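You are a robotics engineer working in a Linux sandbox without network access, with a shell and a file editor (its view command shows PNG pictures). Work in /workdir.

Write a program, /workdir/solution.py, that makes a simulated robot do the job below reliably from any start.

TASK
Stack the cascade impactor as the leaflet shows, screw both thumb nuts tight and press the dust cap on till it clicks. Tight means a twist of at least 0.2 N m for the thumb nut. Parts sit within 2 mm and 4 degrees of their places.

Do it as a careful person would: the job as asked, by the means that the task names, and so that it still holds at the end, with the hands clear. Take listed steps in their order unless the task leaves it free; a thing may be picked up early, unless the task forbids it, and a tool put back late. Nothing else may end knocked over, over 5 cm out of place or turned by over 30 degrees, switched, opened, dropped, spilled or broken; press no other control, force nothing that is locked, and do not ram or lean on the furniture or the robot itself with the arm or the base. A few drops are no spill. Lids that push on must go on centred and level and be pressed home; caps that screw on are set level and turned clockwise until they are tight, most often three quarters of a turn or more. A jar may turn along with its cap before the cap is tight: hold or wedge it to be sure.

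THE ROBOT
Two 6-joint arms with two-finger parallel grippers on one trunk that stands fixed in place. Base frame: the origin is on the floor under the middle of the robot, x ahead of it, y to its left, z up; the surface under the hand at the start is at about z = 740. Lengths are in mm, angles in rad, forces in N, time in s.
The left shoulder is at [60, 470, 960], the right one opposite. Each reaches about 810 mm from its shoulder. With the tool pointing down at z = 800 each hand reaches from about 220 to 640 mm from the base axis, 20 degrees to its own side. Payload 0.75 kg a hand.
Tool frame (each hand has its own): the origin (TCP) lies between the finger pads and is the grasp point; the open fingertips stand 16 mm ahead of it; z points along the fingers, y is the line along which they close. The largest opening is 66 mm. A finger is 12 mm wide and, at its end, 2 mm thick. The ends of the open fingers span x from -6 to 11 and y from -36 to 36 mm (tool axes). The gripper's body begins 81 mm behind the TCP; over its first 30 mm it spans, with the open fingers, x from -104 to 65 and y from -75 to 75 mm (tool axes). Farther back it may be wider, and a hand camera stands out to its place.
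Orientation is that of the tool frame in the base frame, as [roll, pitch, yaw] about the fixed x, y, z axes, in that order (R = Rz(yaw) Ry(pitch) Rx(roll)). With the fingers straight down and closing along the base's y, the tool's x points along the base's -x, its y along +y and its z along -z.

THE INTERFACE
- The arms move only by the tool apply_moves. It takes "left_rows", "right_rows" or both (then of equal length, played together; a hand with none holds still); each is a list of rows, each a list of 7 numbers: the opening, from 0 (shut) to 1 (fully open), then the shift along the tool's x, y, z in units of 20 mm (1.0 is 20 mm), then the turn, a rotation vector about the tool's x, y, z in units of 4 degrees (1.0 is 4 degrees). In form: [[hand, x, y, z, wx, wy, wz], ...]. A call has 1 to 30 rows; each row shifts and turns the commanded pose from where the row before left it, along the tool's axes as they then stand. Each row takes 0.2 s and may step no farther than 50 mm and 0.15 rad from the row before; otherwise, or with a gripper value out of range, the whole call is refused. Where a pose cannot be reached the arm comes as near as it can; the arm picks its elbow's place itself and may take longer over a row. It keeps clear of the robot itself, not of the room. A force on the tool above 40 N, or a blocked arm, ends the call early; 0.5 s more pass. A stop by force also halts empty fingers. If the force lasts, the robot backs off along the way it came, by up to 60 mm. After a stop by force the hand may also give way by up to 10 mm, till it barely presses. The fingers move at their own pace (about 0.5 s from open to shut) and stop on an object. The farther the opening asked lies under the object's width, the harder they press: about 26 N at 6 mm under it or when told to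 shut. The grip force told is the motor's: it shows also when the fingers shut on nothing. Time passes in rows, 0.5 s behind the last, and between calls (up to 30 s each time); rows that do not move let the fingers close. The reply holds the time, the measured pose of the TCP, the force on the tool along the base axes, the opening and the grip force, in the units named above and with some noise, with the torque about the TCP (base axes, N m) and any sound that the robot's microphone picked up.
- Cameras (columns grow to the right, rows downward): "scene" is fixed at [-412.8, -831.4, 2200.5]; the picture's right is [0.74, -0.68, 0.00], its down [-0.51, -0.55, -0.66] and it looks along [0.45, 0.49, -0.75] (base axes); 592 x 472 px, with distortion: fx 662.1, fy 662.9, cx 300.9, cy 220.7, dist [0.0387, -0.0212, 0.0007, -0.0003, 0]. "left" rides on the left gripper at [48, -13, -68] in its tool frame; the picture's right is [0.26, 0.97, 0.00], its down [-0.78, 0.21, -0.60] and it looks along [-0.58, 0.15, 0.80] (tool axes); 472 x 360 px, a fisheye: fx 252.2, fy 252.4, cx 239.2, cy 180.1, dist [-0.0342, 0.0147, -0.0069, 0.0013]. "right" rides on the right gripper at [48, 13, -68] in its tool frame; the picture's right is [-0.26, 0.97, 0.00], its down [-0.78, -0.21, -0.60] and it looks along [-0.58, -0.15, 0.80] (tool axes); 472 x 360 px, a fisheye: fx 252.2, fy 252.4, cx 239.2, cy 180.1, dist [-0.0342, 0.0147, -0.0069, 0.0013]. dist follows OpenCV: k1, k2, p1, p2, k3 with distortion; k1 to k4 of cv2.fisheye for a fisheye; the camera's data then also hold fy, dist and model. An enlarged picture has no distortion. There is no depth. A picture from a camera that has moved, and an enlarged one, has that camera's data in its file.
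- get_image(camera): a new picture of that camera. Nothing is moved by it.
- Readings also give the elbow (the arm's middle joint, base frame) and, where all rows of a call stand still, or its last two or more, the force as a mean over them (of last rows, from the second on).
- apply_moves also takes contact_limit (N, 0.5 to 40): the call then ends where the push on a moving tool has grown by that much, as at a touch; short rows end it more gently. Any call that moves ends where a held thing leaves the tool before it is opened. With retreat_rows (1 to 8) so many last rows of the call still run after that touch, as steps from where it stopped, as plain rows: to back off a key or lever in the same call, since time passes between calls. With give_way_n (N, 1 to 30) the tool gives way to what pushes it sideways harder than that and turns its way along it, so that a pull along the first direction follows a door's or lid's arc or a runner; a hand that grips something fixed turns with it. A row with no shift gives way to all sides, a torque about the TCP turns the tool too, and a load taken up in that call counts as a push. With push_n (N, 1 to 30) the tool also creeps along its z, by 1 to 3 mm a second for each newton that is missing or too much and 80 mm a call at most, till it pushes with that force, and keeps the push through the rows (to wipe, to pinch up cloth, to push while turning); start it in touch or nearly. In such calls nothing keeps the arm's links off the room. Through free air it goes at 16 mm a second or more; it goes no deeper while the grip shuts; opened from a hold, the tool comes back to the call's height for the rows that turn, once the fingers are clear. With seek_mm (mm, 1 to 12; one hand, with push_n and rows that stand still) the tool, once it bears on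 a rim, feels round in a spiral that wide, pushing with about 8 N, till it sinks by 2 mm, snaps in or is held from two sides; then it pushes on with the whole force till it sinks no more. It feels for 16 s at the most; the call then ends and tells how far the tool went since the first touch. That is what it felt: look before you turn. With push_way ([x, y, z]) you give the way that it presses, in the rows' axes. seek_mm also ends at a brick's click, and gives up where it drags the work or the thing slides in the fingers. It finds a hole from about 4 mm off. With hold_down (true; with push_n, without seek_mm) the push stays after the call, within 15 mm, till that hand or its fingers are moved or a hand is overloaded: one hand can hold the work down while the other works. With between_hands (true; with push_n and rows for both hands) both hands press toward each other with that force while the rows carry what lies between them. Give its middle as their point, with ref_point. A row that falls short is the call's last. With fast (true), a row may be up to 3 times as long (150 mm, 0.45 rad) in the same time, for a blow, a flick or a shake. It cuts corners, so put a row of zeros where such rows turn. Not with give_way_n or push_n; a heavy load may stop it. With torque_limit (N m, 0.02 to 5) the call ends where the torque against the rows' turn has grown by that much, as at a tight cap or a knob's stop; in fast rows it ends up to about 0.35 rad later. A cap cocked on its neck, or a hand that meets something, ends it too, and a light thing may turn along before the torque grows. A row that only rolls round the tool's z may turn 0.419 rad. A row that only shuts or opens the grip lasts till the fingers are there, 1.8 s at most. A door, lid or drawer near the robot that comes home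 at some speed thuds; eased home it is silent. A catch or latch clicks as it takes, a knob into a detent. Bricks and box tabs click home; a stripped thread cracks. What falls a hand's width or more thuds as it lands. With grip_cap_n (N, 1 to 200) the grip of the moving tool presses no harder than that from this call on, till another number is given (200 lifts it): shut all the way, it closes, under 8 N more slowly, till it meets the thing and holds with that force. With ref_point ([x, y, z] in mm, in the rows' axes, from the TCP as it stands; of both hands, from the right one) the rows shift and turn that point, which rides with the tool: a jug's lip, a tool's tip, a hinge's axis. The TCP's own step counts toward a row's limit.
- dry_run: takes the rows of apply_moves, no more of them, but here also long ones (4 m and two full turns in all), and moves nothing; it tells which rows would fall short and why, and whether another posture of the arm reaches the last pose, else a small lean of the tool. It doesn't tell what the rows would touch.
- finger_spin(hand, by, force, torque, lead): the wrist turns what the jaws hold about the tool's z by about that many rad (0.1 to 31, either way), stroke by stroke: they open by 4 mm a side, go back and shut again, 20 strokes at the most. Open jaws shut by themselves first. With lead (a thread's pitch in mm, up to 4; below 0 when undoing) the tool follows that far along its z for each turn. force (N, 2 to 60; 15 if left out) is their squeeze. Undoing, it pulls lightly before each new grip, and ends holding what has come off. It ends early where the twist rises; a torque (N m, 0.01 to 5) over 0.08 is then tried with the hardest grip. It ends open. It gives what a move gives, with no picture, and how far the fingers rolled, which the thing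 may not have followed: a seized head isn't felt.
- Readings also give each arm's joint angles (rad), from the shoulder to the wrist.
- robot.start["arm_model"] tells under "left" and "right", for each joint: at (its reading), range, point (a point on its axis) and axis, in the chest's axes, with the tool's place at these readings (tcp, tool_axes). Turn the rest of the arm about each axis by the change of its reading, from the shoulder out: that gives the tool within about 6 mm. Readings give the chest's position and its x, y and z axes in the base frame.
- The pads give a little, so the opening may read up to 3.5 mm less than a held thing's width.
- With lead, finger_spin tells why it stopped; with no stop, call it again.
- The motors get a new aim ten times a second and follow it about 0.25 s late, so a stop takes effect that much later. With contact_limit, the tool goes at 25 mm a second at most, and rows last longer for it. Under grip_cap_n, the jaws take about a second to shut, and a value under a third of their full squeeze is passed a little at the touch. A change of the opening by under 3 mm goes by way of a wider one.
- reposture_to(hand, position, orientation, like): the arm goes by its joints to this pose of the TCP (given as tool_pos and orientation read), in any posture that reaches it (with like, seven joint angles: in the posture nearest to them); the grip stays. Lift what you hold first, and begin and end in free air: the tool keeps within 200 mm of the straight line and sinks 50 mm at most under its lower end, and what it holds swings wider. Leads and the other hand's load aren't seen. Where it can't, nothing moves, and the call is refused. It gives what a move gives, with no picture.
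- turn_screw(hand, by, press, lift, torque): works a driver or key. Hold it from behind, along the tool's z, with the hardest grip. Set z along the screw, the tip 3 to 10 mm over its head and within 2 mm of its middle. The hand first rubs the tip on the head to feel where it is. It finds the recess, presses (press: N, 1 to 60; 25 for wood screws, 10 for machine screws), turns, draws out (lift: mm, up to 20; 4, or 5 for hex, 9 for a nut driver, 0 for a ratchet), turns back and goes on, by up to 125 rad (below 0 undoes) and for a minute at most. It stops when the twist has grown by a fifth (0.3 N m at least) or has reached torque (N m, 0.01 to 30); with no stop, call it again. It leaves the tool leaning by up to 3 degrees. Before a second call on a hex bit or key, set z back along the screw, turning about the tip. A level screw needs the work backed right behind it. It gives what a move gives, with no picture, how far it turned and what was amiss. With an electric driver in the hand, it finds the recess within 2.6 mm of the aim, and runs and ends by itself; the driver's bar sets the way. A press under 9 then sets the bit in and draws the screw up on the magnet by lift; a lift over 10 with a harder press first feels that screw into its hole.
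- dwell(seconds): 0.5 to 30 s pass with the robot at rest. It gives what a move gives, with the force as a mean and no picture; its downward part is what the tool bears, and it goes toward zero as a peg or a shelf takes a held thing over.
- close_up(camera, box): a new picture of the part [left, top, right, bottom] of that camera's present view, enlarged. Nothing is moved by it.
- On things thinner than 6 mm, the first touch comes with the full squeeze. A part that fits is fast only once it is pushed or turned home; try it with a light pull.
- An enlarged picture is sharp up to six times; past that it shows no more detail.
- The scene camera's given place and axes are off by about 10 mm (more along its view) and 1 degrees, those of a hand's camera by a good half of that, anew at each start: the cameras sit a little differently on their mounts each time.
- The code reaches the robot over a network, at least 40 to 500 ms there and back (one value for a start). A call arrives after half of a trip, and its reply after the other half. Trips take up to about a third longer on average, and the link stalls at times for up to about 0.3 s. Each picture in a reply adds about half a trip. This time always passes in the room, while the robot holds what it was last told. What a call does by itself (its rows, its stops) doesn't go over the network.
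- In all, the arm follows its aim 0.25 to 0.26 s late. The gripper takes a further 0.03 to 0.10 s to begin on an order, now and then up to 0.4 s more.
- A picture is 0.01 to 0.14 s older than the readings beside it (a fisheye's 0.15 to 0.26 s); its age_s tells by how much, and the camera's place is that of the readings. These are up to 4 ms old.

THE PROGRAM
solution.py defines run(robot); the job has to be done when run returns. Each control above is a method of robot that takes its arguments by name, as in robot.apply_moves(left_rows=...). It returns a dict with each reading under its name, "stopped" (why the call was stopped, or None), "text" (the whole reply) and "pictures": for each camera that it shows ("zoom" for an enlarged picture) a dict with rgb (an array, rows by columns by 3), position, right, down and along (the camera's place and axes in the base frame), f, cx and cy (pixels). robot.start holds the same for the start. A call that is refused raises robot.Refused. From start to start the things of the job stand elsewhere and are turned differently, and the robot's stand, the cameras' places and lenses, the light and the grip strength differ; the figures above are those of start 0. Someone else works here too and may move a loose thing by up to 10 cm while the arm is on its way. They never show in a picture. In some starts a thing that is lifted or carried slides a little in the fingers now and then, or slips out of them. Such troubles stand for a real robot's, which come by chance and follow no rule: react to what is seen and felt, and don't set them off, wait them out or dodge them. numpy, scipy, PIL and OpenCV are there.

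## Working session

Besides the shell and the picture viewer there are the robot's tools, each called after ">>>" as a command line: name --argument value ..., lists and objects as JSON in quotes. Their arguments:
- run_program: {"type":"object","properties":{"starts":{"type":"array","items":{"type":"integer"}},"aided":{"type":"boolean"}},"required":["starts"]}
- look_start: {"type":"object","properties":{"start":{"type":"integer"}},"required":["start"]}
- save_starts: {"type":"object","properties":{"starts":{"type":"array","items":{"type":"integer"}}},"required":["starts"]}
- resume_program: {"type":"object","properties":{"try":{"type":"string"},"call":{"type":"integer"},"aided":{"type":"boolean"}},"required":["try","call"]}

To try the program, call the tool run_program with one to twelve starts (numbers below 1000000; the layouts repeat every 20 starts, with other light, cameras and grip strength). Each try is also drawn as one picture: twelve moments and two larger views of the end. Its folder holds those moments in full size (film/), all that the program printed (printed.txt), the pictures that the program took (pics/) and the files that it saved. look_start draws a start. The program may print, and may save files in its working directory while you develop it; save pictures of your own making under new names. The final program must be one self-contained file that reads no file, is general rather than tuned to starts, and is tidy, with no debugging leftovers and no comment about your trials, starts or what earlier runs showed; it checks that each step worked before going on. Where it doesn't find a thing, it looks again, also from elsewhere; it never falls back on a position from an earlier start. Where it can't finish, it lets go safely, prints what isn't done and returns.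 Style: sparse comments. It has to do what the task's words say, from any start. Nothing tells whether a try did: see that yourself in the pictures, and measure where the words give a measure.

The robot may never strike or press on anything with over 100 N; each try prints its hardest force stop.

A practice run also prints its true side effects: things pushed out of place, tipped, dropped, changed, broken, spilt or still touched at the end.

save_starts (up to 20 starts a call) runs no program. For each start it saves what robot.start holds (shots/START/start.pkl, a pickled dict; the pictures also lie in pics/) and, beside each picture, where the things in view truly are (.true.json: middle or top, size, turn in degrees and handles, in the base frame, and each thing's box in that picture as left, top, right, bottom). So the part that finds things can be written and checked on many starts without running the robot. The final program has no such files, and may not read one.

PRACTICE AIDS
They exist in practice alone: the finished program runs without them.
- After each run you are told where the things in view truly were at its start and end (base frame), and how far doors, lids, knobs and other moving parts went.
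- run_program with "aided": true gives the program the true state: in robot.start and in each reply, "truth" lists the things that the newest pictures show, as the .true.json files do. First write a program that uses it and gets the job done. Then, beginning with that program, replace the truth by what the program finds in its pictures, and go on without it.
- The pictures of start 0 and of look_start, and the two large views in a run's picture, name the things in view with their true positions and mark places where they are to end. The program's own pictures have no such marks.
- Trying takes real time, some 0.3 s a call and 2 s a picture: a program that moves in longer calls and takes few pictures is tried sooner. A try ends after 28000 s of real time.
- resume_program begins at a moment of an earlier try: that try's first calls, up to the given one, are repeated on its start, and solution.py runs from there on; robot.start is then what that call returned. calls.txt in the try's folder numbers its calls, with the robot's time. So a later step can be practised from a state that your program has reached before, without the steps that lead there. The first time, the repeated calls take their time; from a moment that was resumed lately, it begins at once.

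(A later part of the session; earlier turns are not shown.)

```bash
cd /workdir && cat src/l_fit.py
```

```text
from k_job import *
from harness import save  # dev

STROKE_STEP, THREAD_LEAD = np.radians(7.5), 1.25 / (2 * np.pi)
NUT_RUN = 7.0
# How far a ring may stay off the axis, from one round of straightening to the next.
STRAIGHT = (1.2, 1.2, 1.3, 1.3, 1.4, 1.5, 1.7, 2.0)
TRIES = 7
# Shifts of the tool (y outward) for a second view of a peg, best first.
SECOND_LOOKS = [(0, 45, -55), (20, 45, -35), (20, 35, -15), (30, 0, -45), (-25, 0, -25), (30, 0, -10)]


class Job(Bench):
    """Builds the impactor step by step."""

    def __init__(self, robot):
        super().__init__(robot)
        self.done, self.mounted = 0, False

    def watch_base(self, hand):
        self.world.unsettle(self.world.base, 0.7)
        if hand.look(self.world.base):
            return True
        self.world.unsettle(self.world.base, 3.0)
        note('BASE NOT SEEN')  # dev
        return self.world.confirm(hand.view, self.world.base)

    def find_base(self, hand):
        if not self.watch_base(hand):
            raise Setback('the base is not where it was')
        return hand.view

    def sight(self, step, views, solids):
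        """A part's seat as these of the base's solids alone show it in the pictures, and whether they showed."""
        world, seen = self.world, False
        T, slack = world.pose(world.base), spread((1.0, 1.0, 0.5), (0.0003, 0.0003, 0.007))
        for view in views:
            view.pose = world.camera(view)
            world.block(view, world.base, solids)
            fit = view.fit(solids, T, slack, widths=(4, 3, 2, 1.5, 1, 1))
            note('sight', round(fit.match, 2), fit.points, difference(fit.pose, world.pose(world.base)) * [1, 1, 1, 1e3, 1e3, 1e3])  # dev
            if fit.match > 0.38:
                T, seen = fit.pose, True
                slack = np.linalg.inv(np.linalg.inv(slack) + fit.information) + spread(0.2, 0.0003)
        return T @ frame(None, (step.along, 0, step.level)), seen

    def come_near(self, step, put):
        """Brings the load beside its place; gives the pictures taken there, for a peg from two sides."""
        hand, arm, views = put.hand, put.hand.arm, []

        def near():
            return approach(hand.carrying(self.seat(step), put), step, hand)

        def look_from(T):
            hand.travel(T)
            seen, G = self.watch_base(hand), hand.carrying(self.seat(step), put)
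            pivot = np.linalg.norm(rotvec(G[:3, :3].T @ leaning(put.heading, put.lean)))
            if not hand.sees_load or pivot > 0.35 or rate_delivery(G, step, hand, 0.3, 0.0)[0] == np.inf:
                raise Setback(f'the {step.name} has slid too far in the fingers')
            return seen

        if step.entry != SPIGOT:
            cloud = hand.cloud(arm.gap, arm.load, arm.grip)
            for x, y, z in SECOND_LOOKS:
                far = near() @ frame(None, (x, y * arm.outward, z))
                if hand.rate([far, near()], cloud, least=7.0)[0] < 9:
                    views = [hand.view] if look_from(far) else []
                    break
        if not look_from(near()) and not views:
            raise Setback('the base is not where it was')
        if arm.pose[2, 3] < near()[2, 3] - 4:
            arm.glide(near())
        return views + [hand.view]

    def lower(self, put, seat, start, end):
        """Lines the load up just above `start` and lowers it to `end`; tells how high above the seat it stays."""
        hand, arm = put.hand, put.hand.arm
        G = hand.carrying(seat, put)
        arm.glide(backed(G, 0, start + 2.5))
        arm.settle(backed(G, 0, start + 2.5), np.array([0.6, 0.6, 2.0]))
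        note('above', difference(arm.pose, G) * [1, 1, 1, 1e3, 1e3, 1e3], arm.force)  # dev
        arm.glide(backed(G, 0, end), 2.0)
        note('down', difference(arm.pose, G) * [1, 1, 1, 1e3, 1e3, 1e3], arm.force)  # dev
        return (arm.pose @ arm.grip)[2, 3] - seat[2, 3]

    def stack(self, step, put):
        """Sets a ring into the one below. Rings have play, so each is drawn toward the base's axis."""
        hand, arm, world = put.hand, put.hand.arm, self.world
        views = self.come_near(step, put)
        for _ in range(4):
            arm.glide(backed(hand.carrying(self.seat(step), put), 0, step.entry + 9), 6.0)
            self.watch_base(hand)
            views.append(hand.view)
            mouth, seen = self.sight(step, views, world.rings[-1:] or world.rigid)
            if not seen:
                raise Setback('the top of the stack is not in sight')
            to_axis = difference(self.sight(step, views, world.rigid)[0], mouth) * [1, 1, 0, 0, 0, 0]
            height = self.lower(put, nudge(mouth, np.clip(to_axis, -0.6, 0.6)), step.entry, -1)
            if height < step.entry - 1.3:
                centred = hand.carrying(nudge(mouth, np.clip(to_axis, -1.5, 1.5)), put)
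                arm.settle(backed(centred, 0, height - 0.5), np.array([0.9, 0.9, 4.0]), 2)
                note('centred', to_axis[:2], difference(arm.pose, centred)[:3])  # dev
                return
            views = []
        raise Setback(f'the {step.name} does not go in')

    def slip_over(self, step, put, pegs):
        """Brings the load down over pegs: (solids, height at which the load meets them, how far it must go on)."""
        hand, arm = put.hand, put.hand.arm
        for ahead in (0, 0, 1.5, -1.5):
            views, shift = self.come_near(step, put), frame(None, ahead * rot_z(put.heading)[:, 0])
            seats = [shift @ self.sight(step, views, solids)[0] for solids, _, _ in pegs]
            arm.glide(backed(hand.carrying(seats[0], put), 0, step.entry + 8))
            if all(self.lower(put, seat, top, top - depth - 5.5) < top - depth for seat, (_, top, depth) in zip(seats, pegs)):
                return seats[-1]
            arm.glide(backed(hand.carrying(seats[0], put), 0, TUBE_TOP + 10 - step.level), 3.0)
        raise Setback(f'the {step.name} does not go on')

    def insert(self, step, put):
        tube = self.world.rings[-1:]
        if step.name == 'yoke bar':
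            seat = self.slip_over(step, put, [(tube, step.entry, 3), (RODS, ROD_TOP - step.level, 3)])
            put.hand.arm.glide(backed(put.hand.carrying(seat, put), 0, 1), 3.0)
        elif step.name == 'thumb nut':
            self.slip_over(step, put, [([RODS[step.along > 0]], step.entry, 2.2)])
        elif step.name == 'dust cap':
            self.slip_over(step, put, [(tube, step.entry, 4)])
        else:
            self.stack(step, put)

    def mount(self, step):
        """Puts a part in its place and lets go; takes it up again where it is seen to sit high or askew."""
        put = self.fetch(step)
        hand, arm = put.hand, put.hand.arm
        for other in self.hands:
            other.arm.clicked = False
        for _ in range(3):
            self.insert(step, put)
            away = backed(hand.carrying(self.seat(step), put), 60 * (step.entry == SPIGOT), step.entry + 14)
            self.mounted = True
            hand.release()
            self.watch_base(hand)
            seen = hand.between_fingers(self.part, arm.grip)
            if seen is None:
                raise Setback(f'the {step.name} is not seen in its place')
            T = arm.pose @ seen
            x, y, z = (inv(self.seat(step)) @ T)[:3, 3] - NUT_RUN * (step.name == 'thumb nut') * UP
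            note('seat', (inv(self.seat(step)) @ T)[:3, 3], np.degrees(T[:2, 2]))  # dev
            if z < 2 + 1.5 * (step.name == 'dust cap') and np.hypot(x, y) < 4.5 and tilt(T) < 0.02 + 0.8 / self.part.kind.radius:
                arm.glide(away, 8.0)
                return
            hand.close_on(self.part, T)
            self.mounted = False
            arm.glide(backed(arm.pose, 0, step.entry + 12), 3.0)
            hand.look()
        raise Setback(f'the {step.name} does not sit in its place')

    def strokes(self, step):
        """The hand, lean and run of headings (clockwise) that turn a nut best."""
        kind, place, found = KINDS[step.name], self.seat(step)[:3, 3], []
        headings = -STROKE_STEP * np.arange(round(2 * np.pi / STROKE_STEP))
        for hand, lean in itertools.product(self.hands, np.radians((0, 10, 20, 30, 40))):
            cloud = hand.cloud(kind.width + 9)
            poses = [grip_pose(kind, place, heading, lean) for heading in headings]
            rated = 2 * [hand.rate([backed(G, 0, 29), G], cloud) for G in poses]
            for count, k in itertools.product((7, 10, 13, 17, 21), range(len(headings))):
                costs, postures = zip(*rated[k:k + count])
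                if max(costs) < np.inf and np.abs(np.diff(postures, axis=0)).max() < 3 * STROKE_STEP:
                    cost = np.mean(costs) + 8 * lean + 50 / count
                    found.append(Grasp(cost, hand, headings[k] + headings[:count], lean, postures[0]))
        if not found:
            raise Setback('no hand can turn the thumb nut')
        return cheapest(found)[0]

    def screw(self, step, tight):
        """Turns a nut stroke by stroke: nearly home, or till it has twice borne the full twist."""
        plan, nut = self.strokes(step), self.part
        hand, arm, headings = plan.hand, plan.hand.arm, plan.heading
        first = headings[0]
        note('screw', arm.side, np.degrees([plan.lean, headings[0], headings[-1]]))  # dev
        self.make_room(hand)
        left = 1.0 if tight else NUT_RUN
        place = home = self.seat(step)[:3, 3] + left * UP

        def pose(heading, up=0.0):
            return grip_pose(nut.kind, place + up * UP, heading, plan.lean)

        def find():
            self.find_base(hand)
            expected = frame(None, np.r_[self.seat(step)[:2, 3], place[2]])
            seen = hand.between_fingers(nut, inv(arm.pose) @ expected)
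            if seen is None:
                raise Setback('the thumb nut is not seen on its stud')
            seen = (arm.pose @ seen)[:3, 3]
            note('nut', seen - self.seat(step)[:3, 3], seen - home, arm.trim * 1e3)  # dev
            # Aim a little toward where the nut first stood, or the loose base wanders with the strokes.
            return seen + np.clip(0.3 * (home - seen), -1, 1) * [1, 1, 0]

        arm.opening = nut.kind.width + 9
        hand.travel(pose(first, 29 - left))
        place, snug, proofs = find(), False, 0
        for _ in range(int(16 * np.pi / np.ptp(headings)) + 8):
            arm.resync()
            arm.settle(pose(first), np.array([0.8, 0.8, 1.5]), 3)
            left = place[2] - self.seat(step)[2, 3]
            if snug:
                twist = hand.wring(nut, [pose(first - a) for a in np.radians(np.arange(0, 43, 3))])
                snug, proofs = twist > SNUG - 0.06, (proofs + 1) * (twist > TIGHT)
            else:
                snug = hand.turn(nut, [pose(h, (h - first) * THREAD_LEAD) for h in headings[1:]], left < 2.2)
            hand.loosen(nut)
            if proofs == 2 or (not tight and (snug or left < 1.8)):
                arm.glide(backed(arm.pose, 0, 25))
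                return
            turned = (first + 0.5 - heading_of(arm.pose)) % (2 * np.pi) - 0.5
            arm.sweep([pose(first - a) for a in np.linspace(turned, 0, int(abs(turned) / STROKE_STEP) + 3)])
            place = find()
        raise Setback('the thumb nut does not get tight')

    def press_home(self, step):
        """Pushes on the cap with the shut fingers till it clicks."""
        puts = cheapest(puts[0] for puts in self.ways_in(step))
        if not puts:
            raise Setback('no hand can press the dust cap')
        put, cap = puts[0], self.part
        hand, arm, R = put.hand, put.hand.arm, leaning(put.heading, put.lean)
        tip = np.array([FINGER[0, 2] if put.lean else PAD[0], 0, FINGERTIP])

        def touch(up):
            return frame(R, self.seat(step)[:3, 3] + (cap.kind.height + up) * UP - R @ tip)

        self.make_room(hand)
        hand.travel(touch(14))
        self.find_base(hand)
        arm.opening = 4.0
        arm.glide(touch(5))
        arm.settle(touch(5), np.array([0.8, 0.8, 2.0]))
        arm.glide(touch(0), 2.0)
        q, point = arm.q, apply(arm.pose, tip)
        for force in range(8, 57, 4):
            arm.press(q, point, force)
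            note('press', force, arm.force, arm.pose[:3, 3] - self.world.tool(arm.side, q)[:3, 3], arm.clicked)  # dev
            if arm.force[2] > (12 if any(h.arm.clicked for h in self.hands) else 31):
                break
        arm.press(arm.q, point, 0)
        arm.glide(touch(20))
        if not any(h.arm.clicked for h in self.hands):
            raise Setback('the dust cap does not click')

    def draw_in(self, step, rings, offset):
        """Takes a ring of the stack lightly between the fingers and moves it back by this offset."""
        for put in cheapest(puts[0] for puts in self.ways_in(step, (57, 66, 75)))[:1]:
            hand, arm, kind = put.hand, put.hand.arm, KINDS[step.name]
            note('draw', step.name, arm.side, np.degrees([put.heading, put.lean]))  # dev
            self.make_room(hand)
            arm.opening = kind.width + 6
            hand.travel(backed(grip_pose(kind, self.seat(step)[:3, 3], put.heading, put.lean), 62, 0))
            place = self.sight(step, [self.find_base(hand)], rings)[0][:3, 3]
            there, home = (grip_pose(kind, place - share * offset, put.heading, put.lean) for share in (0, 1.3))
            arm.settle(backed(there, 28, 0), np.array([1.0, 1.0, 2.0]), 3)
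            arm.settle(there, np.array([1.0, 1.0, 2.0]), 2)
            home = nudge(home, difference(arm.pose, there) * np.r_[0, 0, 1, 1, 1, 1])
            arm.opening = kind.width - 2.5
            arm.play()
            arm.settle(home, np.array([0.6, 0.6, 3.0]), 3)
            note('drawn', difference(arm.pose, home)[:3], arm.gap)  # dev
            for room in (1, 5):
                arm.opening = kind.width + room
                arm.play()
            arm.glide(backed(arm.pose, 60, 0), 6.0)

    def straighten(self):
        """Rings have play and wander as the base is jolted; those that stand out are drawn back to the axis."""
        world = self.world
        for allowed in STRAIGHT:
            views = [self.find_base(hand) for hand in self.go_round(self.seat(STEPS[5])[:3, 3], (15, 30), 3)]
            groups = [world.rings[k - 1:k + 2] for k in range(1, 9)]
            axis, *places = (self.sight(STEPS[0], views, solids)[0][:3, 3] * [1, 1, 0] for solids in (world.rigid, *groups))
            k = np.linalg.norm(places - axis, axis=1).argmax()
            note('bow', *(places - axis)[:, :2])  # dev
            if np.linalg.norm(places[k] - axis) < allowed:
                return
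            self.draw_in(STEPS[k + 1], groups[k], places[k] - axis)

    def recover(self):
        """Empties the hands, draws them back and looks at the whole table again."""
        for hand in self.hands:
            if hand.goal is not None:
                hand.shunned += (hand.goal,)
            hand.back_out()
            if hand.arm.load:
                self.put_aside(hand)
        self.make_room()
        for hand in self.hands:
            hand.arm.trim = np.zeros(6)
            hand.arm.reposture(hand.arm.rest)
        for thing in self.world.things:
            thing.loose = not thing.built_in
        self.world.review(self.tour())
        if self.part and self.part.loose and self.part.doubtful:
            self.account_for(self.part, STEPS[self.done])

    def account_for(self, part, step):
        """Looks for the part last handled, which may have fallen, and notes whether it is in its place."""
        seat, traces = [apply(self.seat(step), part.waist)], self.world.traces(part)
        if self.find(part, seat + traces if self.mounted else traces + seat):
            outline = apply(inv(self.seat(step)) @ self.world.pose(part), outline_points(part.solids))
            stray = distance(KINDS[step.name].solids, outline).max()
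            note('stray', stray)  # dev
            self.mounted = stray < 3.5 + NUT_RUN * (step.name == 'thumb nut')
        if self.mounted:
            part.lay(0.0)
            part.loose, part.doubtful = False, True

    def assemble(self, step):
        if not self.mounted:
            self.mount(step)
        if step.name == 'thumb nut':
            # A tight nut may clamp the rings, so they are lined up before the last turn.
            self.screw(step, tight=False)
            self.persist(self.straighten)
            self.screw(step, tight=True)
        elif step.name == 'dust cap':
            self.press_home(step)
        self.world.build_in(self.part, (step.along, 0, step.level))
        self.mounted = False

    def persist(self, action, *arguments):
        """Does something, after a setback anew; tells whether it worked."""
        for hand in self.hands:
            hand.shunned = ()
        for attempt in range(TRIES):
            try:
                if attempt and self.world.leaflet is not None:
                    self.recover()
                action(*arguments)
                return True
            except (Setback, self.robot.Refused) as trouble:
                print(f'Setback: {trouble}')
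                note('SETBACK', trouble)  # dev
                save(self, 'x')  # dev
        return False

    def withdraw(self):
        for hand in self.hands:
            try:
                if hand.arm.load:
                    hand.back_out()
                    self.put_aside(hand)
                hand.park()
            except (Setback, self.robot.Refused) as trouble:
                print(trouble)

    def work(self):
        save(self, 0)  # dev
        while self.done < len(STEPS) and self.persist(self.assemble, STEPS[self.done]):
            self.done += 1
            save(self, self.done)  # dev
        if self.done == len(STEPS):
            self.persist(self.push_back)
            self.persist(self.straighten)
        self.withdraw()


def run(robot):
    job = Job(robot)
    if job.persist(job.prepare):
        job.work()
    left = ', '.join(step.name for step in STEPS[job.done:])
    print(f'Not done: {left}.' if left else 'The impactor is stacked, both nuts are tight and the cap is on.')
```

```bash
cd /workdir && cat src/j_hand.py src/k_job.py
```

```text
from i_plan import *
from harness import note  # dev

PAD = np.array([3.7, 0.0, 10.0])
SNUG, TIGHT = 0.18, 0.22
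PUSH_GAP = 46.0
Grasp = namedtuple('Grasp', 'cost hand heading lean q roll', defaults=[0.0])


def wide(kind):
    return min(kind.width + 16, FULL_GAP)


def grip_pose(kind, place, heading, lean, roll=0.0):
    R = rot(roll * rot_z(heading)[:3, 0]) @ leaning(heading, lean)
    lowest = min((R @ (x, 0, FINGERTIP))[2] for x in FINGER[0, 1:3])
    height = max(kind.tip_height, 1 + wide(kind) / 2 * abs(roll))
    return frame(R, place + np.r_[-(R @ PAD)[:2], height - lowest])


def push_pose(base, heading, lean):
    """The tool pose at which the fingertips meet the side of the base's slab."""
    R, way = leaning(heading, lean), rot_z(heading)[:, 0]
    half = SLAB.half[np.abs(way @ base[:3, :2]).argmax()]
    return frame(R, base[:3, 3] - half * way + 10 * UP - R @ (FINGER[0, 1], 0, FINGERTIP))


def backed(T, back, up):
    """A tool pose drawn back against its heading, and raised."""
    return frame(T[:3, :3], T[:3, 3] - back * unit(np.cross(T[:3, 1], UP)) + up * UP)


def hover(T, scale=1.0):
    return backed(T, 60 * scale * max(-T[2, 0], 0), 42 * scale * -T[2, 2])


def tilt(T):
    return np.arccos(np.clip(T[2, 2], -1, 1))


def yaw_of(T):
    return np.arctan2(T[1, 0], T[0, 0])


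def heading_of(T):
    return np.arctan2(-T[0, 1], T[1, 1])


def cheapest(options):
    return sorted((o for o in options if o.cost < np.inf), key=lambda o: o.cost)


class Hand(Planner):
    """One arm with its camera: looks, picks and sets down."""

    view, lean, sees_load = None, 0.0, False
    goal, shunned = None, ()

    def look(self, *first):
        arm, world = self.arm, self.world
        view = self.view = arm.look()
        world.mask_fingers(view)
        if arm.load:
            seen = self.between_fingers(arm.load, arm.grip)
            self.sees_load = seen is not None
            arm.grip = seen if self.sees_load else arm.grip
            view.carried.append((arm.load.solids, inv(world.mount[arm.side]) @ arm.grip))
        before = arm.pose  # dev
        seen = world.update(view, first)
        note('look', arm.side, [t.name for t in first if t not in seen], len(seen), difference(arm.pose, before) * [1, 1, 1, 1e3, 1e3, 1e3], view=view, hand=self)  # dev
        return all(t in seen for t in first)

    def between_fingers(self, thing, expected):
        """Where the last picture shows a thing in the tool's frame, though it may have slid or pivoted; else None."""
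        view, solids = self.view, thing.solids
        view.pose, view.blockers = self.world.mount[view.side], view.carried[:1]
        pivots = [frame(rot_y(a), PAD) @ frame(None, -PAD) @ expected for a in np.radians(np.arange(-60, 61, 3))]
        starts = sorted((view.search(solids, T, 16, (0.94, 0.97, 1.0, 1.03, 1.06)) for T in pivots), key=lambda s: -s[0])
        fits = [view.fit(solids, T, spread(1.3, 0.04), widths=(*coarse, 3, 2, 1.5, 1, 1))
                for coarse in ((), (12, 8, 6, 4)) for T in (expected, starts[0][1], starts[1][1])]
        fit = max(fits, key=lambda f: f.match + 0.02 * (f is fits[0]) - 0.01 * np.linalg.norm((f.pose - expected)[:3, 3]))
        note('load', [round(float(f.match), 2) for f in fits], difference(fit.pose, expected) * [1, 1, 1, 57.3, 57.3, 57.3], self.arm.gap)  # dev
        return fit.pose if fit.match > 0.3 else None

    def travel(self, T):
        goal = self.goal = self.reach(T, 0.0)
        if goal is None:
            raise Setback(f'{self.arm.side} arm cannot reach {np.round(T[:3, 3])}')
        self.arm.follow(self.route(goal), 18.0 if self.arm.load else 28.0)

    def park(self):
        self.goal = None
        if joint_distance(self.arm.q, self.arm.rest) > 30:
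            self.arm.follow(self.route(self.arm.rest), 28.0)

    def rate(self, poses, cloud, ignore=(), least=3.0, margin=0.03):
        """What it costs to pass through these poses (infinite if out of reach or too tight), and the first posture."""
        postures = [self.reach(T, margin) for T in poses]
        if any(q is None for q in postures):
            return np.inf, None
        room = [self.clearance([q], cloud, ignore, table=False) for q in (*postures, (postures[0] + postures[1]) / 2)]
        if min(room) < least:
            return np.inf, None
        strain = max(0.2 * abs(q[3]) + 0.1 * abs(q[5]) + 3 * max(0.7 - q[4], 0) + 3 * max(0.9 - q[2], 0)
                     + 25 * max(0.68 - q[2], 0) + 2 * max(q[2] - 2.4, 0) for q in postures)
        failed = sum(2.5 * np.exp(-(joint_distance(q, postures[0]) / 90) ** 2) for q in self.shunned)
        return np.sum(6 / np.minimum(room, 20) - 0.3) + strain + failed, postures[0]

    def grasps(self, thing, T, lean, rolls=(0,)):
        """Ways to take or leave a thing that stands on the table at this pose."""
        cloud, found = self.cloud(wide(thing.kind)), []
        for turn, skew in itertools.product(np.radians(range(0, 360, 180 if thing.name == 'yoke bar' else 10)), rolls):
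            across = np.sin(turn) - np.clip(np.sin(turn), -0.35, 0.35)
            heading, roll = yaw_of(T) + turn, skew + np.arctan(np.tan(thing.tip) * across)
            if abs(roll) < 0.35:
                G = grip_pose(thing.kind, T[:3, 3], heading, lean, roll)
                cost, q = self.rate([hover(G, 1.3), G, backed(G, 0, 36)], cloud, [thing], 4.0)
                cost += 30 * abs(roll) + 10 * abs(np.sin(turn) * np.sin(thing.tip))
                found.append(Grasp(cost, self, heading, lean, q, roll))
        return cheapest(found)

    def pick(self, thing, grasp):
        arm, world = self.arm, self.world

        def goal():
            return grip_pose(thing.kind, world.pose(thing)[:3, 3], grasp.heading, grasp.lean, grasp.roll)

        arm.opening, self.lean = wide(thing.kind), grasp.lean
        self.travel(hover(goal(), 1.3))
        world.unsettle(thing, 1.5)
        if not self.look(thing):
            raise Setback(f'the {thing.name} is not where it was')
        arm.glide(backed(goal(), 0, 4), 7.0)
        if not self.look(thing):
            raise Setback(f'the {thing.name} is not between the fingers')
        arm.glide(goal())
        arm.settle(goal(), np.array([1.0, 1.0, 0.7]), 3)
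        note('at grip', difference(arm.pose, goal()) * [1, 1, 1, 1e3, 1e3, 1e3])  # dev
        self.close_on(thing, world.pose(thing))
        arm.glide(backed(arm.pose, 0, 36), 7.0)
        self.look()

    def squeeze(self, thing):
        self.arm.opening = thing.kind.width - 10
        self.arm.play()
        if not -5 < self.arm.gap - thing.kind.width < 2:
            raise Setback(f'the fingers missed the {thing.name}')

    def loosen(self, thing, room=9.0):
        self.arm.opening = thing.kind.width + room
        self.arm.play()

    def turn(self, nut, poses, warily):
        """One stroke on a nut; tells whether it met resistance."""
        self.squeeze(nut)
        for part in np.array_split(poses, len(poses) // 3 if warily else 1):
            self.arm.sweep(part)
            note('turned', self.arm.force, self.arm.torque * 100)  # dev
            if warily and self.arm.torque[2] > SNUG:
                return True
        return False

    def wring(self, nut, poses):
        """Turns in small steps, at first empty to feel the wrist's own friction; gives the twist reached beyond that."""
        arm, felt = self.arm, []
        for before, T in zip(poses, poses[1:]):
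            if len(felt) == 2:
                self.squeeze(nut)
            arm.strain(T, before)
            note('strain', difference(arm.pose, T)[:3], arm.gap)  # dev
            felt.append(arm.torque[2])
            twist = np.mean(np.sort(felt)[-2:]) - max(np.mean(felt[:2]), 0.03)
            if twist > TIGHT + 0.1 and len(felt) > 5:
                break
        note('wring', np.array(felt) * 100)  # dev
        return twist

    def close_on(self, thing, T):
        arm = self.arm
        self.squeeze(thing)
        arm.load, arm.grip = thing, inv(arm.pose) @ T @ thing.lie
        thing.loose, thing.doubtful = False, True
        thing.lay(0.0)
        arm.grip[:3, :3] = rot(np.cross(arm.grip[:3, 2], arm.grip[:3, 2] * [1, 0, 1])) @ arm.grip[:3, :3]
        arm.grip[1, 3] = 0

    def carrying(self, T, grasp):
        """The tool pose that brings the load upright to this pose."""
        R, grip = leaning(grasp.heading, grasp.lean), self.arm.grip
        for _ in range(2):
            R = rot(np.cross(R @ grip[:3, 2], UP)) @ R
        if self.arm.load.name == 'yoke bar':
            x, y, _ = T[:3, :3].T @ R @ grip[:3, 0]
            R = rot_z(-np.arctan(y / x)) @ R
        return frame(R, T[:3, 3] - R @ grip[:3, 3])

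    def release(self):
        thing, self.arm.load = self.arm.load, None
        self.loosen(thing, 0.5)
        self.loosen(thing, 4.0)

    def set_down(self, put, spot):
        arm, thing = self.arm, self.arm.load

        def goal():
            R = leaning(put.heading, put.lean)
            T = frame(R) @ arm.grip
            lowest = apply(T, outline_points(thing.solids))[:, 2].min()
            pressed = 1 + thing.kind.radius * abs(np.sin(2 * tilt(T))) / 4
            G = frame(R, spot[:3, 3] - np.r_[apply(T, thing.waist)[:2], lowest + pressed])
            return backed(G, 0, max(grip_pose(thing.kind, spot[:3, 3], put.heading, put.lean)[2, 3] - 2 - G[2, 3], 0))

        self.travel(backed(goal(), 0, 36))
        self.look()
        arm.glide(goal())
        self.world.put(thing, arm.pose @ arm.grip @ frame(None, thing.waist), 3.0)
        thing.loose, thing.doubtful = True, put.lean != self.lean or tilt(arm.pose @ arm.grip) > 0.4
        self.release()
        arm.opening = wide(thing.kind)
        arm.glide(hover(arm.pose, 1.3), 7.0)
        thing.doubtful = not self.look(thing)

    def shove(self, push, far):
        """Slides the base over the table with both fingertips."""
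        arm, world, base = self.arm, self.world, self.world.base
        arm.opening = PUSH_GAP
        self.travel(backed(push_pose(world.pose(base), push.heading, push.lean), 30, 40))
        if not self.look(base):
            raise Setback('the base is not where it was')
        G, way = push_pose(world.pose(base), push.heading, push.lean), rot_z(push.heading)[:, 0]
        arm.settle(backed(G, 10, 0), np.array([3.0, 3.0, 1.0]))
        try:
            arm.glide(backed(G, -0.7 * far, 0), 2.0)
            lag = 0.7 * far - difference(arm.pose, G)[:3] @ way
            note('shove', difference(arm.pose, G)[:3], arm.force)  # dev
            arm.glide(backed(G, -far - min(lag, 12), 0), 2.0)
            note('shove', difference(arm.pose, G)[:3], arm.force)  # dev
        finally:
            world.put(base, frame(None, max(difference(arm.pose, G)[:3] @ way, 0) * way) @ world.pose(base), 3.0)
        arm.glide(backed(arm.pose, 12, 3))
        arm.glide(backed(arm.pose, 18, 37), 7.0)
        if not self.look(base):
            raise Setback('the base is not where it was pushed')

    def back_out(self):
        """Lets go of anything but a load, and rises clear of the work."""
        arm = self.arm
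        arm.play()
        if arm.load and arm.gap < arm.load.kind.width - 6:
            arm.load = None
        if not arm.load and arm.gap > arm.opening + 3:
            arm.opening = arm.gap + 6
            arm.play()
        if joint_distance(arm.q, arm.rest) > 60:
            for rise in (45, 30, 15):
                if self.reach(backed(arm.pose, 0, rise), 0.0) is not None:
                    arm.glide(backed(arm.pose, 0, rise), 4.0)
                    break
from j_hand import *

# Where each hand looks from: x, y outward, z, heading inward, lean.
OUTLOOKS = np.array([(380, 440, 1000, 1.5, -0.45), (420, 330, 1000, 1.2, -0.3), (300, 300, 1000, 1.6, -0.3),
                     (410, 170, 1010, 1.4, -0.2), (310, 120, 1010, 1.6, -0.15), (360, 30, 1020, 1.5, 0.0)])
OUTLOOK_SHIFTS = [(0, 0, 0, 0, 0), (15, -20, -10, -0.15, 0.08), (-15, 40, -10, 0.1, -0.1)]
# A part's place on the base (along the rods' line, height) and how far above it the part first engages.
Step = namedtuple('Step', 'name along level entry')
STEPS = [Step('filter holder', 0, 35, SPIGOT), Step('collection plate', 0, 46, SPIGOT),
         Step('blue stage', 0, 57, SPIGOT), Step('collection plate', 0, 71, SPIGOT),
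         Step('green stage', 0, 82, SPIGOT), Step('collection plate', 0, 96, SPIGOT),
         Step('yellow stage', 0, 107, SPIGOT), Step('collection plate', 0, 121, SPIGOT),
         Step('red stage', 0, 132, SPIGOT), Step('inlet cone', 0, 146, SPIGOT), Step('yoke bar', 0, 169, 32),
         Step('thumb nut', -ROD_OFFSET, 178, 11), Step('thumb nut', ROD_OFFSET, 178, 11), Step('dust cap', 0, 191, 10)]
Transfer = namedtuple('Transfer', 'cost thing take put')
Stand = namedtuple('Stand', 'cost hand pose sight q')
MIDDLE_LEAN, QUARTER = np.radians(8), np.pi / 2


def swing(take, put):
    """How far a load tips on the way between two postures."""
    side = take.hand.arm.side
    upright = forward(side, take.q)[2, :3]
    return np.arccos(min(forward(side, (take.q + put.q) / 2)[2, :3] @ upright, 1))


def transfers(thing, takes, puts):
    return [Transfer(take.cost + put.cost + 8 * swing(take, put) + joint_distance(take.q, put.q) / 400, thing, take, put)
            for take in takes for put in puts]


def faces(grasp, sense, thing, T):
    return bool(not thing.sideways or sense * np.cos(grasp.heading - yaw_of(T)) > 0)


def next_tip(tip):
    """A part that lies on its head is first put on its side."""
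    return QUARTER if tip > 2.25 else 0.0


def approach(G, step, hand):
    """Rings come in between the rods; other parts wait to one side, where they do not hide their place."""
    if step.entry == SPIGOT:
        return backed(G, 62, step.entry + 14)
    return backed(G, 0, TUBE_TOP + 13 - step.level) @ frame(None, (0, 25 * hand.arm.outward, 0))


def rate_delivery(G, step, hand, least=1.5, margin=0.03):
    cloud = hand.cloud(KINDS[step.name].width + 4)
    return hand.rate([approach(G, step, hand), backed(G, 0, step.entry + 9), G], cloud, (), least, margin)


class Bench:
    """Finds the parts on the table and gets them into a hand."""

    def __init__(self, robot):
        self.robot, self.world = robot, World()
        self.hands = [Hand(Arm(side, robot, self.world)) for side in SHOULDER]
        self.tours, self.shoves, self.part = 0, [], None

    def make_room(self, hand=None):
        for other in self.hands:
            if other is hand:
                hand.arm.resync()
            else:
                other.park()

    def tour(self):
        """Pictures of the whole table, each time from somewhat different places."""
        views, outlooks = [], OUTLOOKS + OUTLOOK_SHIFTS[self.tours % len(OUTLOOK_SHIFTS)]
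        for hand in self.hands:
            arm, own = hand.arm, []
            arm.opening = FULL_GAP
            for x, y, z, heading, lean in outlooks:
                arm.follow([inverse(arm.side, frame(leaning(-heading * arm.outward, lean), (x, y * arm.outward, z)))], 35.0)
                own.append(arm.look())
            arm.follow([arm.rest], 35.0)
            if not self.tours:
                self.world.find_mount(own)
            views += own
        for view in views:
            self.world.mask_fingers(view)
        self.tours += 1
        return views

    def prepare(self):
        for hand in self.hands:
            hand.arm.reposture(hand.arm.rest)
        self.world.survey(self.tour())
        for _ in range(2):
            if not all(thing.known for thing in self.world.things):
                self.world.review(self.tour())

    def go_round(self, point, leans, count):
        """Faces a point with a camera from several directions in turn; yields the hand that bears it."""
        options, chosen = [], []
        for hand, heading, lean, far in itertools.product(self.hands, range(0, 360, 15), leans, (185, 260)):
            R = leaning(*np.radians([heading, lean]))
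            camera = frame(R) @ self.world.mount[hand.arm.side]
            T = frame(R, point - apply(camera, (0, 0, far)))
            cost, q = hand.rate([T, T], hand.cloud(FULL_GAP), least=15.0)
            options.append(Stand(cost + far / 6, hand, T, camera[:3, 2], q))
        while len(chosen) < count and cheapest(options):
            best, *others = cheapest(options)
            chosen.append(best)
            options = [o._replace(cost=o.cost + 12 * (o.sight @ best.sight) ** 4) for o in others]
        for stand in sorted(chosen, key=lambda stand: (stand.hand.goal is None, stand.hand.arm.side, stand.q[5])):
            self.make_room(stand.hand)
            stand.hand.arm.opening = FULL_GAP
            stand.hand.travel(stand.pose)
            yield stand.hand

    def find(self, thing, points):
        """Looks closely at one point after another till the part is found."""
        for point in points:
            views = []
            for hand in self.go_round(point, (-25, -5, 15), 4):
                hand.look()
                views.append(hand.view)
            if len(views) > 1 and self.world.examine(views, thing, point):
                return True
        return False

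    def seat(self, step):
        return self.world.pose(self.world.base) @ frame(None, (step.along, 0, step.level))

    def deliveries(self, hand, step, lean):
        seat, found = self.seat(step), []
        if step.entry == SPIGOT:
            turns = [side + skew for side in (-90, 90) for skew in (0, -5, 5, -10, 10, -15, 15)]
        else:
            turns = range(0, 360, 180 if step.name == 'yoke bar' else 10)
        for heading in yaw_of(seat) + np.radians(turns):
            cost, q = rate_delivery(grip_pose(KINDS[step.name], seat[:3, 3], heading, lean), step, hand)
            found.append(Grasp(cost + 6 * lean**2 * (step.entry != SPIGOT), hand, heading, lean, q))
        return cheapest(found)[:4]

    def ways_in(self, step, ring_leans=(47, 52, 57)):
        leans = ring_leans if step.entry == SPIGOT else (0, 12, 24, 35, 45)
        found = [self.deliveries(hand, step, lean) for hand in self.hands for lean in np.radians(leans)]
        return [puts for puts in found if puts]

    def ways_off(self, thing, T):
        for leans, rolls in (((-30, 0, 25, 45), [0]), (range(-40, 51, 10), [0, -0.11, 0.11])):
            found = [hand.grasps(thing, T, lean, rolls)[:6] for hand in self.hands for lean in np.radians(leans)]
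            if any(found):
                return sorted((takes for takes in found if takes), key=lambda takes: takes[0].cost)[:6]
        return []

    def direct(self, thing, T, ways):
        return cheapest(t for puts in ways
                        for t in transfers(thing, puts[0].hand.grasps(thing, T, puts[0].lean), puts))[:1]

    def across(self, thing, ways, spot):
        return cheapest(t for takes in ways
                        for t in transfers(thing, takes, takes[0].hand.grasps(thing, spot, takes[0].lean)))[:1]

    def free_spots(self, thing):
        """Poses on the mat with room around them, nearest to the thing first."""
        world = self.world
        P = np.array([(x, y, TABLE + 7) for x in np.arange(280, world.leaflet[0, 3] - 50, 20) for y in range(-360, 361, 20)])
        room = np.minimum(world.room(thing, P), world.leaflet[0, 3] - P[:, 0]) - thing.kind.radius
        merit = np.where(room > 12, 6 * np.minimum(room, 45) - np.linalg.norm(P - world.pose(thing)[:3, 3], axis=1), -np.inf)
        while merit.max() > -np.inf:
            x, y, _ = P[merit.argmax()]
            merit[np.linalg.norm(P[:, :2] - (x, y), axis=1) < 35] = -np.inf
            for yaw in thing.yaws(45):
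                yield frame(rot_z(yaw), (x, y, TABLE))

    def relay(self, thing, ways, limit, twice=True):
        """A move across the table that leaves the thing better placed for these ways on, or the first of two such."""
        fair = min(puts[0].cost for puts in ways) + 3.5
        takes = self.ways_off(thing, self.world.pose(thing)) if limit > fair else []
        best, goals = None, []
        for spot in self.free_spots(thing):
            if not takes or limit < fair:
                break
            for onward in self.direct(thing, spot, ways):
                goals.append((onward.cost, spot))
                for move in self.across(thing, takes, spot) if onward.cost < limit else []:
                    best, limit = (move, spot), onward.cost - 0.5
        if limit == np.inf and goals and twice:
            beyond_reach = self.ways_off(thing, min(goals, key=lambda goal: goal[0])[1])
            return self.relay(thing, beyond_reach, limit, False) if beyond_reach else None
        return best

    def next_move(self, step, things):
        """A transfer and its spot on the table, which is None where the part can go straight in."""
        ways = self.ways_in(step)
        plans = cheapest(t for thing in things for t in self.direct(thing, self.world.pose(thing), ways))
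        for thing in things if ways else []:
            relay = self.relay(thing, ways, plans[0].cost - 4 if plans else np.inf)
            if relay:
                return relay
        return (plans[0], None) if plans else None

    def pushes(self, far):
        """Ways to push the base by one of its sides into free room, with the pose that it then has."""
        world, base = self.world, self.world.base
        T = world.pose(base)
        for k in range(4):
            heading = yaw_of(T) + k * np.pi / 2
            way = rot_z(heading)[:, 0]
            after, found = frame(None, far * way) @ T, []
            room = [SLAB.distance(apply(inv(after), world.pose(t)[:3, 3])) - t.kind.radius
                    for t in world.on_table() if t is not base]
            room.append(-apply(inv(world.leaflet) @ after, outline_points([SLAB]))[:, 0].max())
            for hand, lean in itertools.product(self.hands, np.radians((25, 35, 45, 52)) if min(room) > 8 else []):
                G, cloud = push_pose(T, heading, lean), hand.cloud(PUSH_GAP)
                cost, q = hand.rate([backed(G, 30, 40), backed(G, 10, 0)], cloud)
                found.append(Grasp(cost + hand.rate([G, backed(G, -far - 12, 0)], cloud, [base])[0], hand, heading, lean, q))
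            yield from ((push, after) for push in cheapest(found)[:1])

    def make_way(self, step, things):
        """Pushes the base aside where that brings a part within reach."""
        world, base, helpful = self.world, self.world.base, []
        state = world.x.copy()
        for far, push, after in [(far, *option) for far in (45.0, 90.0) for option in self.pushes(far)]:
            world.x[base.slot][:2] = after[:2, 3]
            found = self.next_move(step, things)
            helpful += [(push.cost + found[0].cost + far / 45, push, far)] if found else []
        world.x = state
        if not helpful:
            raise Setback(f'no way to bring the {step.name} to its place')
        _, push, far = min(helpful, key=lambda option: option[0])
        self.make_room(push.hand)
        self.shoves.append((push.heading, world.pose(base)))
        push.hand.shove(push, far)

    def push_back(self):
        while self.shoves:
            heading, before = self.shoves[-1]
            far = difference(self.world.pose(self.world.base), before)[:3] @ rot_z(heading)[:, 0]
            for push, _ in list(self.pushes(far)) if far > 12 else []:
                if np.cos(push.heading - heading) < -0.7:
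                    self.make_room(push.hand)
                    push.hand.shove(push, far)
            self.shoves.pop()

    def take(self, transfer):
        hand, self.part = transfer.take.hand, transfer.thing
        self.make_room(hand)
        note('==', transfer.thing.name, hand.arm.side, np.array([transfer.cost, transfer.take.cost, transfer.put.cost]), np.degrees([transfer.take.heading, transfer.put.heading, transfer.put.lean, transfer.take.roll, swing(transfer.take, transfer.put)]))  # dev
        hand.pick(transfer.thing, transfer.take)

    def ways_round(self, thing, T, after):
        """Grasps from which a hand can tip a part toward this angle, with the sense and size of the change in lean."""
        found, spare = [], max(QUARTER + after - thing.tip, 0.01)
        for hand, sense, start in itertools.product(self.hands, (1, -1), np.arange(0, spare, 0.39)):
            for take in hand.grasps(thing, T, MIDDLE_LEAN + sense * (start - QUARTER / 2))[:2]:
                pitch = np.arctan2(abs(np.sin(thing.tip) * np.cos(take.heading - yaw_of(T))), np.cos(thing.tip))
                if faces(take, sense, thing, T):
                    found.append((take, sense, min(pitch - after, QUARTER)))
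        return sorted(found, key=lambda way: way[0].cost)[:6]

    def righting(self, thing):
        """A transfer and its spot that tip a fallen part up, or else move it to where a hand can do so."""
        T, before = self.world.pose(thing), (thing.tip, thing.floor)
        for after in (next_tip(thing.tip), thing.tip):
            takes, moves = self.ways_round(thing, T, after), []
            thing.lay(after)
            for spot in self.free_spots(thing) if takes else []:
                onward = [way[0].cost for way in self.ways_round(thing, spot, next_tip(after))[:1]] if after else [0]
                for cost, (take, sense, turn) in itertools.product(onward, takes):
                    for put in take.hand.grasps(thing, spot, take.lean + sense * turn):
                        total = cost + take.cost + put.cost + joint_distance(take.q, put.q) / 400
                        moves += [(Transfer(total, thing, take, put), spot)] * faces(put, sense, thing, spot)
                if any(move.cost < 6 + len(moves) / 40 for move, _ in moves):
                    break
            thing.lay(*before)
            if moves:
                return min(moves, key=lambda m: m[0].cost)
        raise Setback(f'no way to stand the {thing.name} up')

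    def put_aside(self, hand):
        arm, thing = hand.arm, hand.arm.load
        self.world.put(thing, arm.pose @ arm.grip, 3.0)
        upright = np.clip(np.arctan2(-arm.grip[0, 2], -arm.grip[2, 2]), -0.6, 0.9)
        held = Grasp(0.0, hand, heading_of(arm.pose), upright, arm.q)
        moves = [(move, spot) for spot in itertools.islice(self.free_spots(thing), 24)
                 for move in self.across(thing, [[held]], spot)]
        if not moves:
            raise Setback(f'no free place for the {thing.name}')
        move, spot = min(moves, key=lambda m: m[0].cost)
        hand.set_down(move.put, spot)

    def fetch(self, step):
        """Picks up a part for this step, handing it on over the table where that helps."""
        things = [thing for thing in self.world.named(step.name) if thing.loose]
        if not self.world.base.known:
            raise Setback('the base is not in sight')
        for _ in range(10):
            for thing in things:
                if (thing.doubtful or not thing.known) and not self.find(thing, self.world.traces(thing)):
                    raise Setback(f'the {step.name} is not in sight')
            fallen = [thing for thing in things if thing.fallen]
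            plan = self.righting(fallen[0]) if fallen else self.next_move(step, things)
            if plan is None:
                self.make_way(step, things)
                continue
            move, spot = plan
            self.take(move)
            if spot is None:
                return move.put
            move.put.hand.set_down(move.put, spot)
        raise Setback(f'the {step.name} does not get within reach')
```

```bash
cd /workdir && cat build.py harness.py | head -150; diff -r src src_028 -x __pycache__ && echo same; ls runs | tail -15
```

```text
# build.py [dev]: joins src/*.py into one self-contained solution.py
import glob,re,sys,ast
head='''"""Stacks the cascade impactor, screws both thumb nuts tight and presses the dust cap home.

The hand cameras find the parts by colour and refine them by laying edge models over the pictures. One Kalman
filter holds the parts' places together with the errors of both arms. Each step is checked by sight or touch;
after a setback the robot empties its hands, looks over the table again and repeats the step.
"""
import itertools
from collections import namedtuple
from contextlib import suppress

import cv2
import numpy as np
from scipy.spatial.transform import Rotation
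'''
titles=dict(a='Geometry',b='Cameras',c='Kinematics',d='Shapes',e='Edge fitting',f='Colours',g='The world',h='Arm control',i='Collision checks',j='Hands',k='Fetching parts',l='Assembly')
out=head
for f in sorted(glob.glob('/workdir/src/?_*.py')):
    lines=[l for l in open(f).read().split('\n') if not l.rstrip().endswith('# dev') and not re.match(r'(from|import) ',l)]
    out+=f"\n\n# {titles[f.split('/')[-1][0]]}\n\n"+'\n'.join(lines).strip('\n')+'\n'
tree=ast.parse(out);open('/workdir/tmp/built.py','w').write(out)
import builtins,collections
used=collections.Counter(n.id for n in ast.walk(tree) if isinstance(n,ast.Name) and isinstance(n.ctx,ast.Load))
attrs=collections.Counter(n.attr for n in ast.walk(tree) if isinstance(n,ast.Attribute) and isinstance(n.ctx,ast.Load))
defs={n.name for n in ast.walk(tree) if isinstance(n,(ast.FunctionDef,ast.ClassDef))}
stores={n.id for n in ast.walk(tree) if isinstance(n,ast.Name) and isinstance(n.ctx,ast.Store)}|{n.attr for n in ast.walk(tree) if isinstance(n,ast.Attribute) and isinstance(n.ctx,ast.Store)}
print('unused:',sorted(n for n in defs|stores if not used[n] and not attrs[n] and n not in('_','run','__init__')))
g={};exec(compile(out,'solution','exec'),g)
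import dis,types
def walk(c):
    for i in dis.get_instructions(c):
        if i.opname=='LOAD_GLOBAL' and i.argval not in g and not hasattr(builtins,i.argval):print('UNDEFINED',c.co_name,i.argval)
    loads={i.argval for i in dis.get_instructions(c) if 'LOAD' in i.opname and isinstance(i.argval,str)}|{x for i in dis.get_instructions(c) if 'FAST' in i.opname and isinstance(i.argval,tuple) for x in i.argval}
    for v in c.co_varnames:
        if v not in loads and v not in c.co_cellvars and v[0] not in '_.' and v not in('self','eye','P','D','reach'):print('unused local',c.co_name,v)
    for k in c.co_consts:
        if isinstance(k,types.CodeType):walk(k)
walk(compile(out,'solution','exec'))
print(out.count('\n'),'lines; long:',[i+1 for i,l in enumerate(out.split('\n')) if len(l)>130])
if 'install' in sys.argv:open('/workdir/solution.py','w').write(out)
import pickle,time
class Logged:
    def __init__(self,robot):
        self._r=robot;self.start=robot.start;self.Refused=robot.Refused;self.n=0;CUR[0]=self;self._f=open('log.pkl','wb')
        self._put(dict(n=0,name='start',kw={},r=dict(robot.start)))
    def _put(self,d):
        d['wall']=time.time();pickle.dump(d,self._f);self._f.flush()
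    def __getattr__(self,name):
        if name.startswith('_'):raise AttributeError(name)
        fn=getattr(self._r,name)
        def call(**kw):
            r=self.last=fn(**kw);self.n+=1
            self._put(dict(n=self.n,name=name,kw=kw,r=dict(r)))
            return r
        return call
def readlog(d):
    out=[]
    with open(d+'/log.pkl','rb') as f:
        while 1:
            try:out.append(pickle.load(f))
            except (EOFError,pickle.UnpicklingError):return out
CUR=[None]
def note(*a,view=None,hand=None):
    import numpy as np
    r=CUR[0]
    if r is None:
        print(*a);return
    with np.printoptions(precision=1,suppress=True,linewidth=220):
        with open('out.txt','a') as f:print(r.n,*a,file=f)
    if view is not None:
        w=hand.world
        with open('looks.pkl','ab') as f:
            pickle.dump(dict(n=r.n,side=view.side,q=view.q,gap=view.gap,pose=view.pose,mount=w.mount[view.side],
              things=[(t.name,w.pose(t)) for t in w.on_table()],stack=[(getattr(s,'name',None),s.pose) for s in w.base.solids[4:]],
              load=(hand.arm.load.name,hand.arm.grip) if hand.arm.load else None),f)
class P(pickle.Pickler):
    def persistent_id(self,o):return 'robot' if isinstance(o,Logged) else None
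    def reducer_override(self,o):
        n=type(o).__name__
        if n=='Plan':return int,()
        if n=='EdgeView':return mkview,(dict(rgb=o.rgb,f=o.f[0],fy=o.f[1],cx=o.c[0],cy=o.c[1],dist=o.dist,right=[1,0,0],down=[0,1,0],along=[0,0,1],position=[0,0,0]),),{k:v for k,v in vars(o).items() if k not in('rgb','smooth','grain','inside')}
        return NotImplemented
def mkview(pic):
    import e_fit
    return e_fit.EdgeView(pic)
def save(job,tag):
    with open(f'state_{tag}_{CUR[0].n}.pkl','wb') as f:P(f).dump(job)
def restore(path,robot=None):
    u=pickle.Unpickler(open(path,'rb'));u.persistent_load=lambda pid:robot
    return u.load()
same
027_start55
027_start58
027_start59
028_start60
028_start63
028_start66
028_start68
028_start69
028_start71
028_start72
028_start73
028_start74
028_start76
028_start77
028_start78
```

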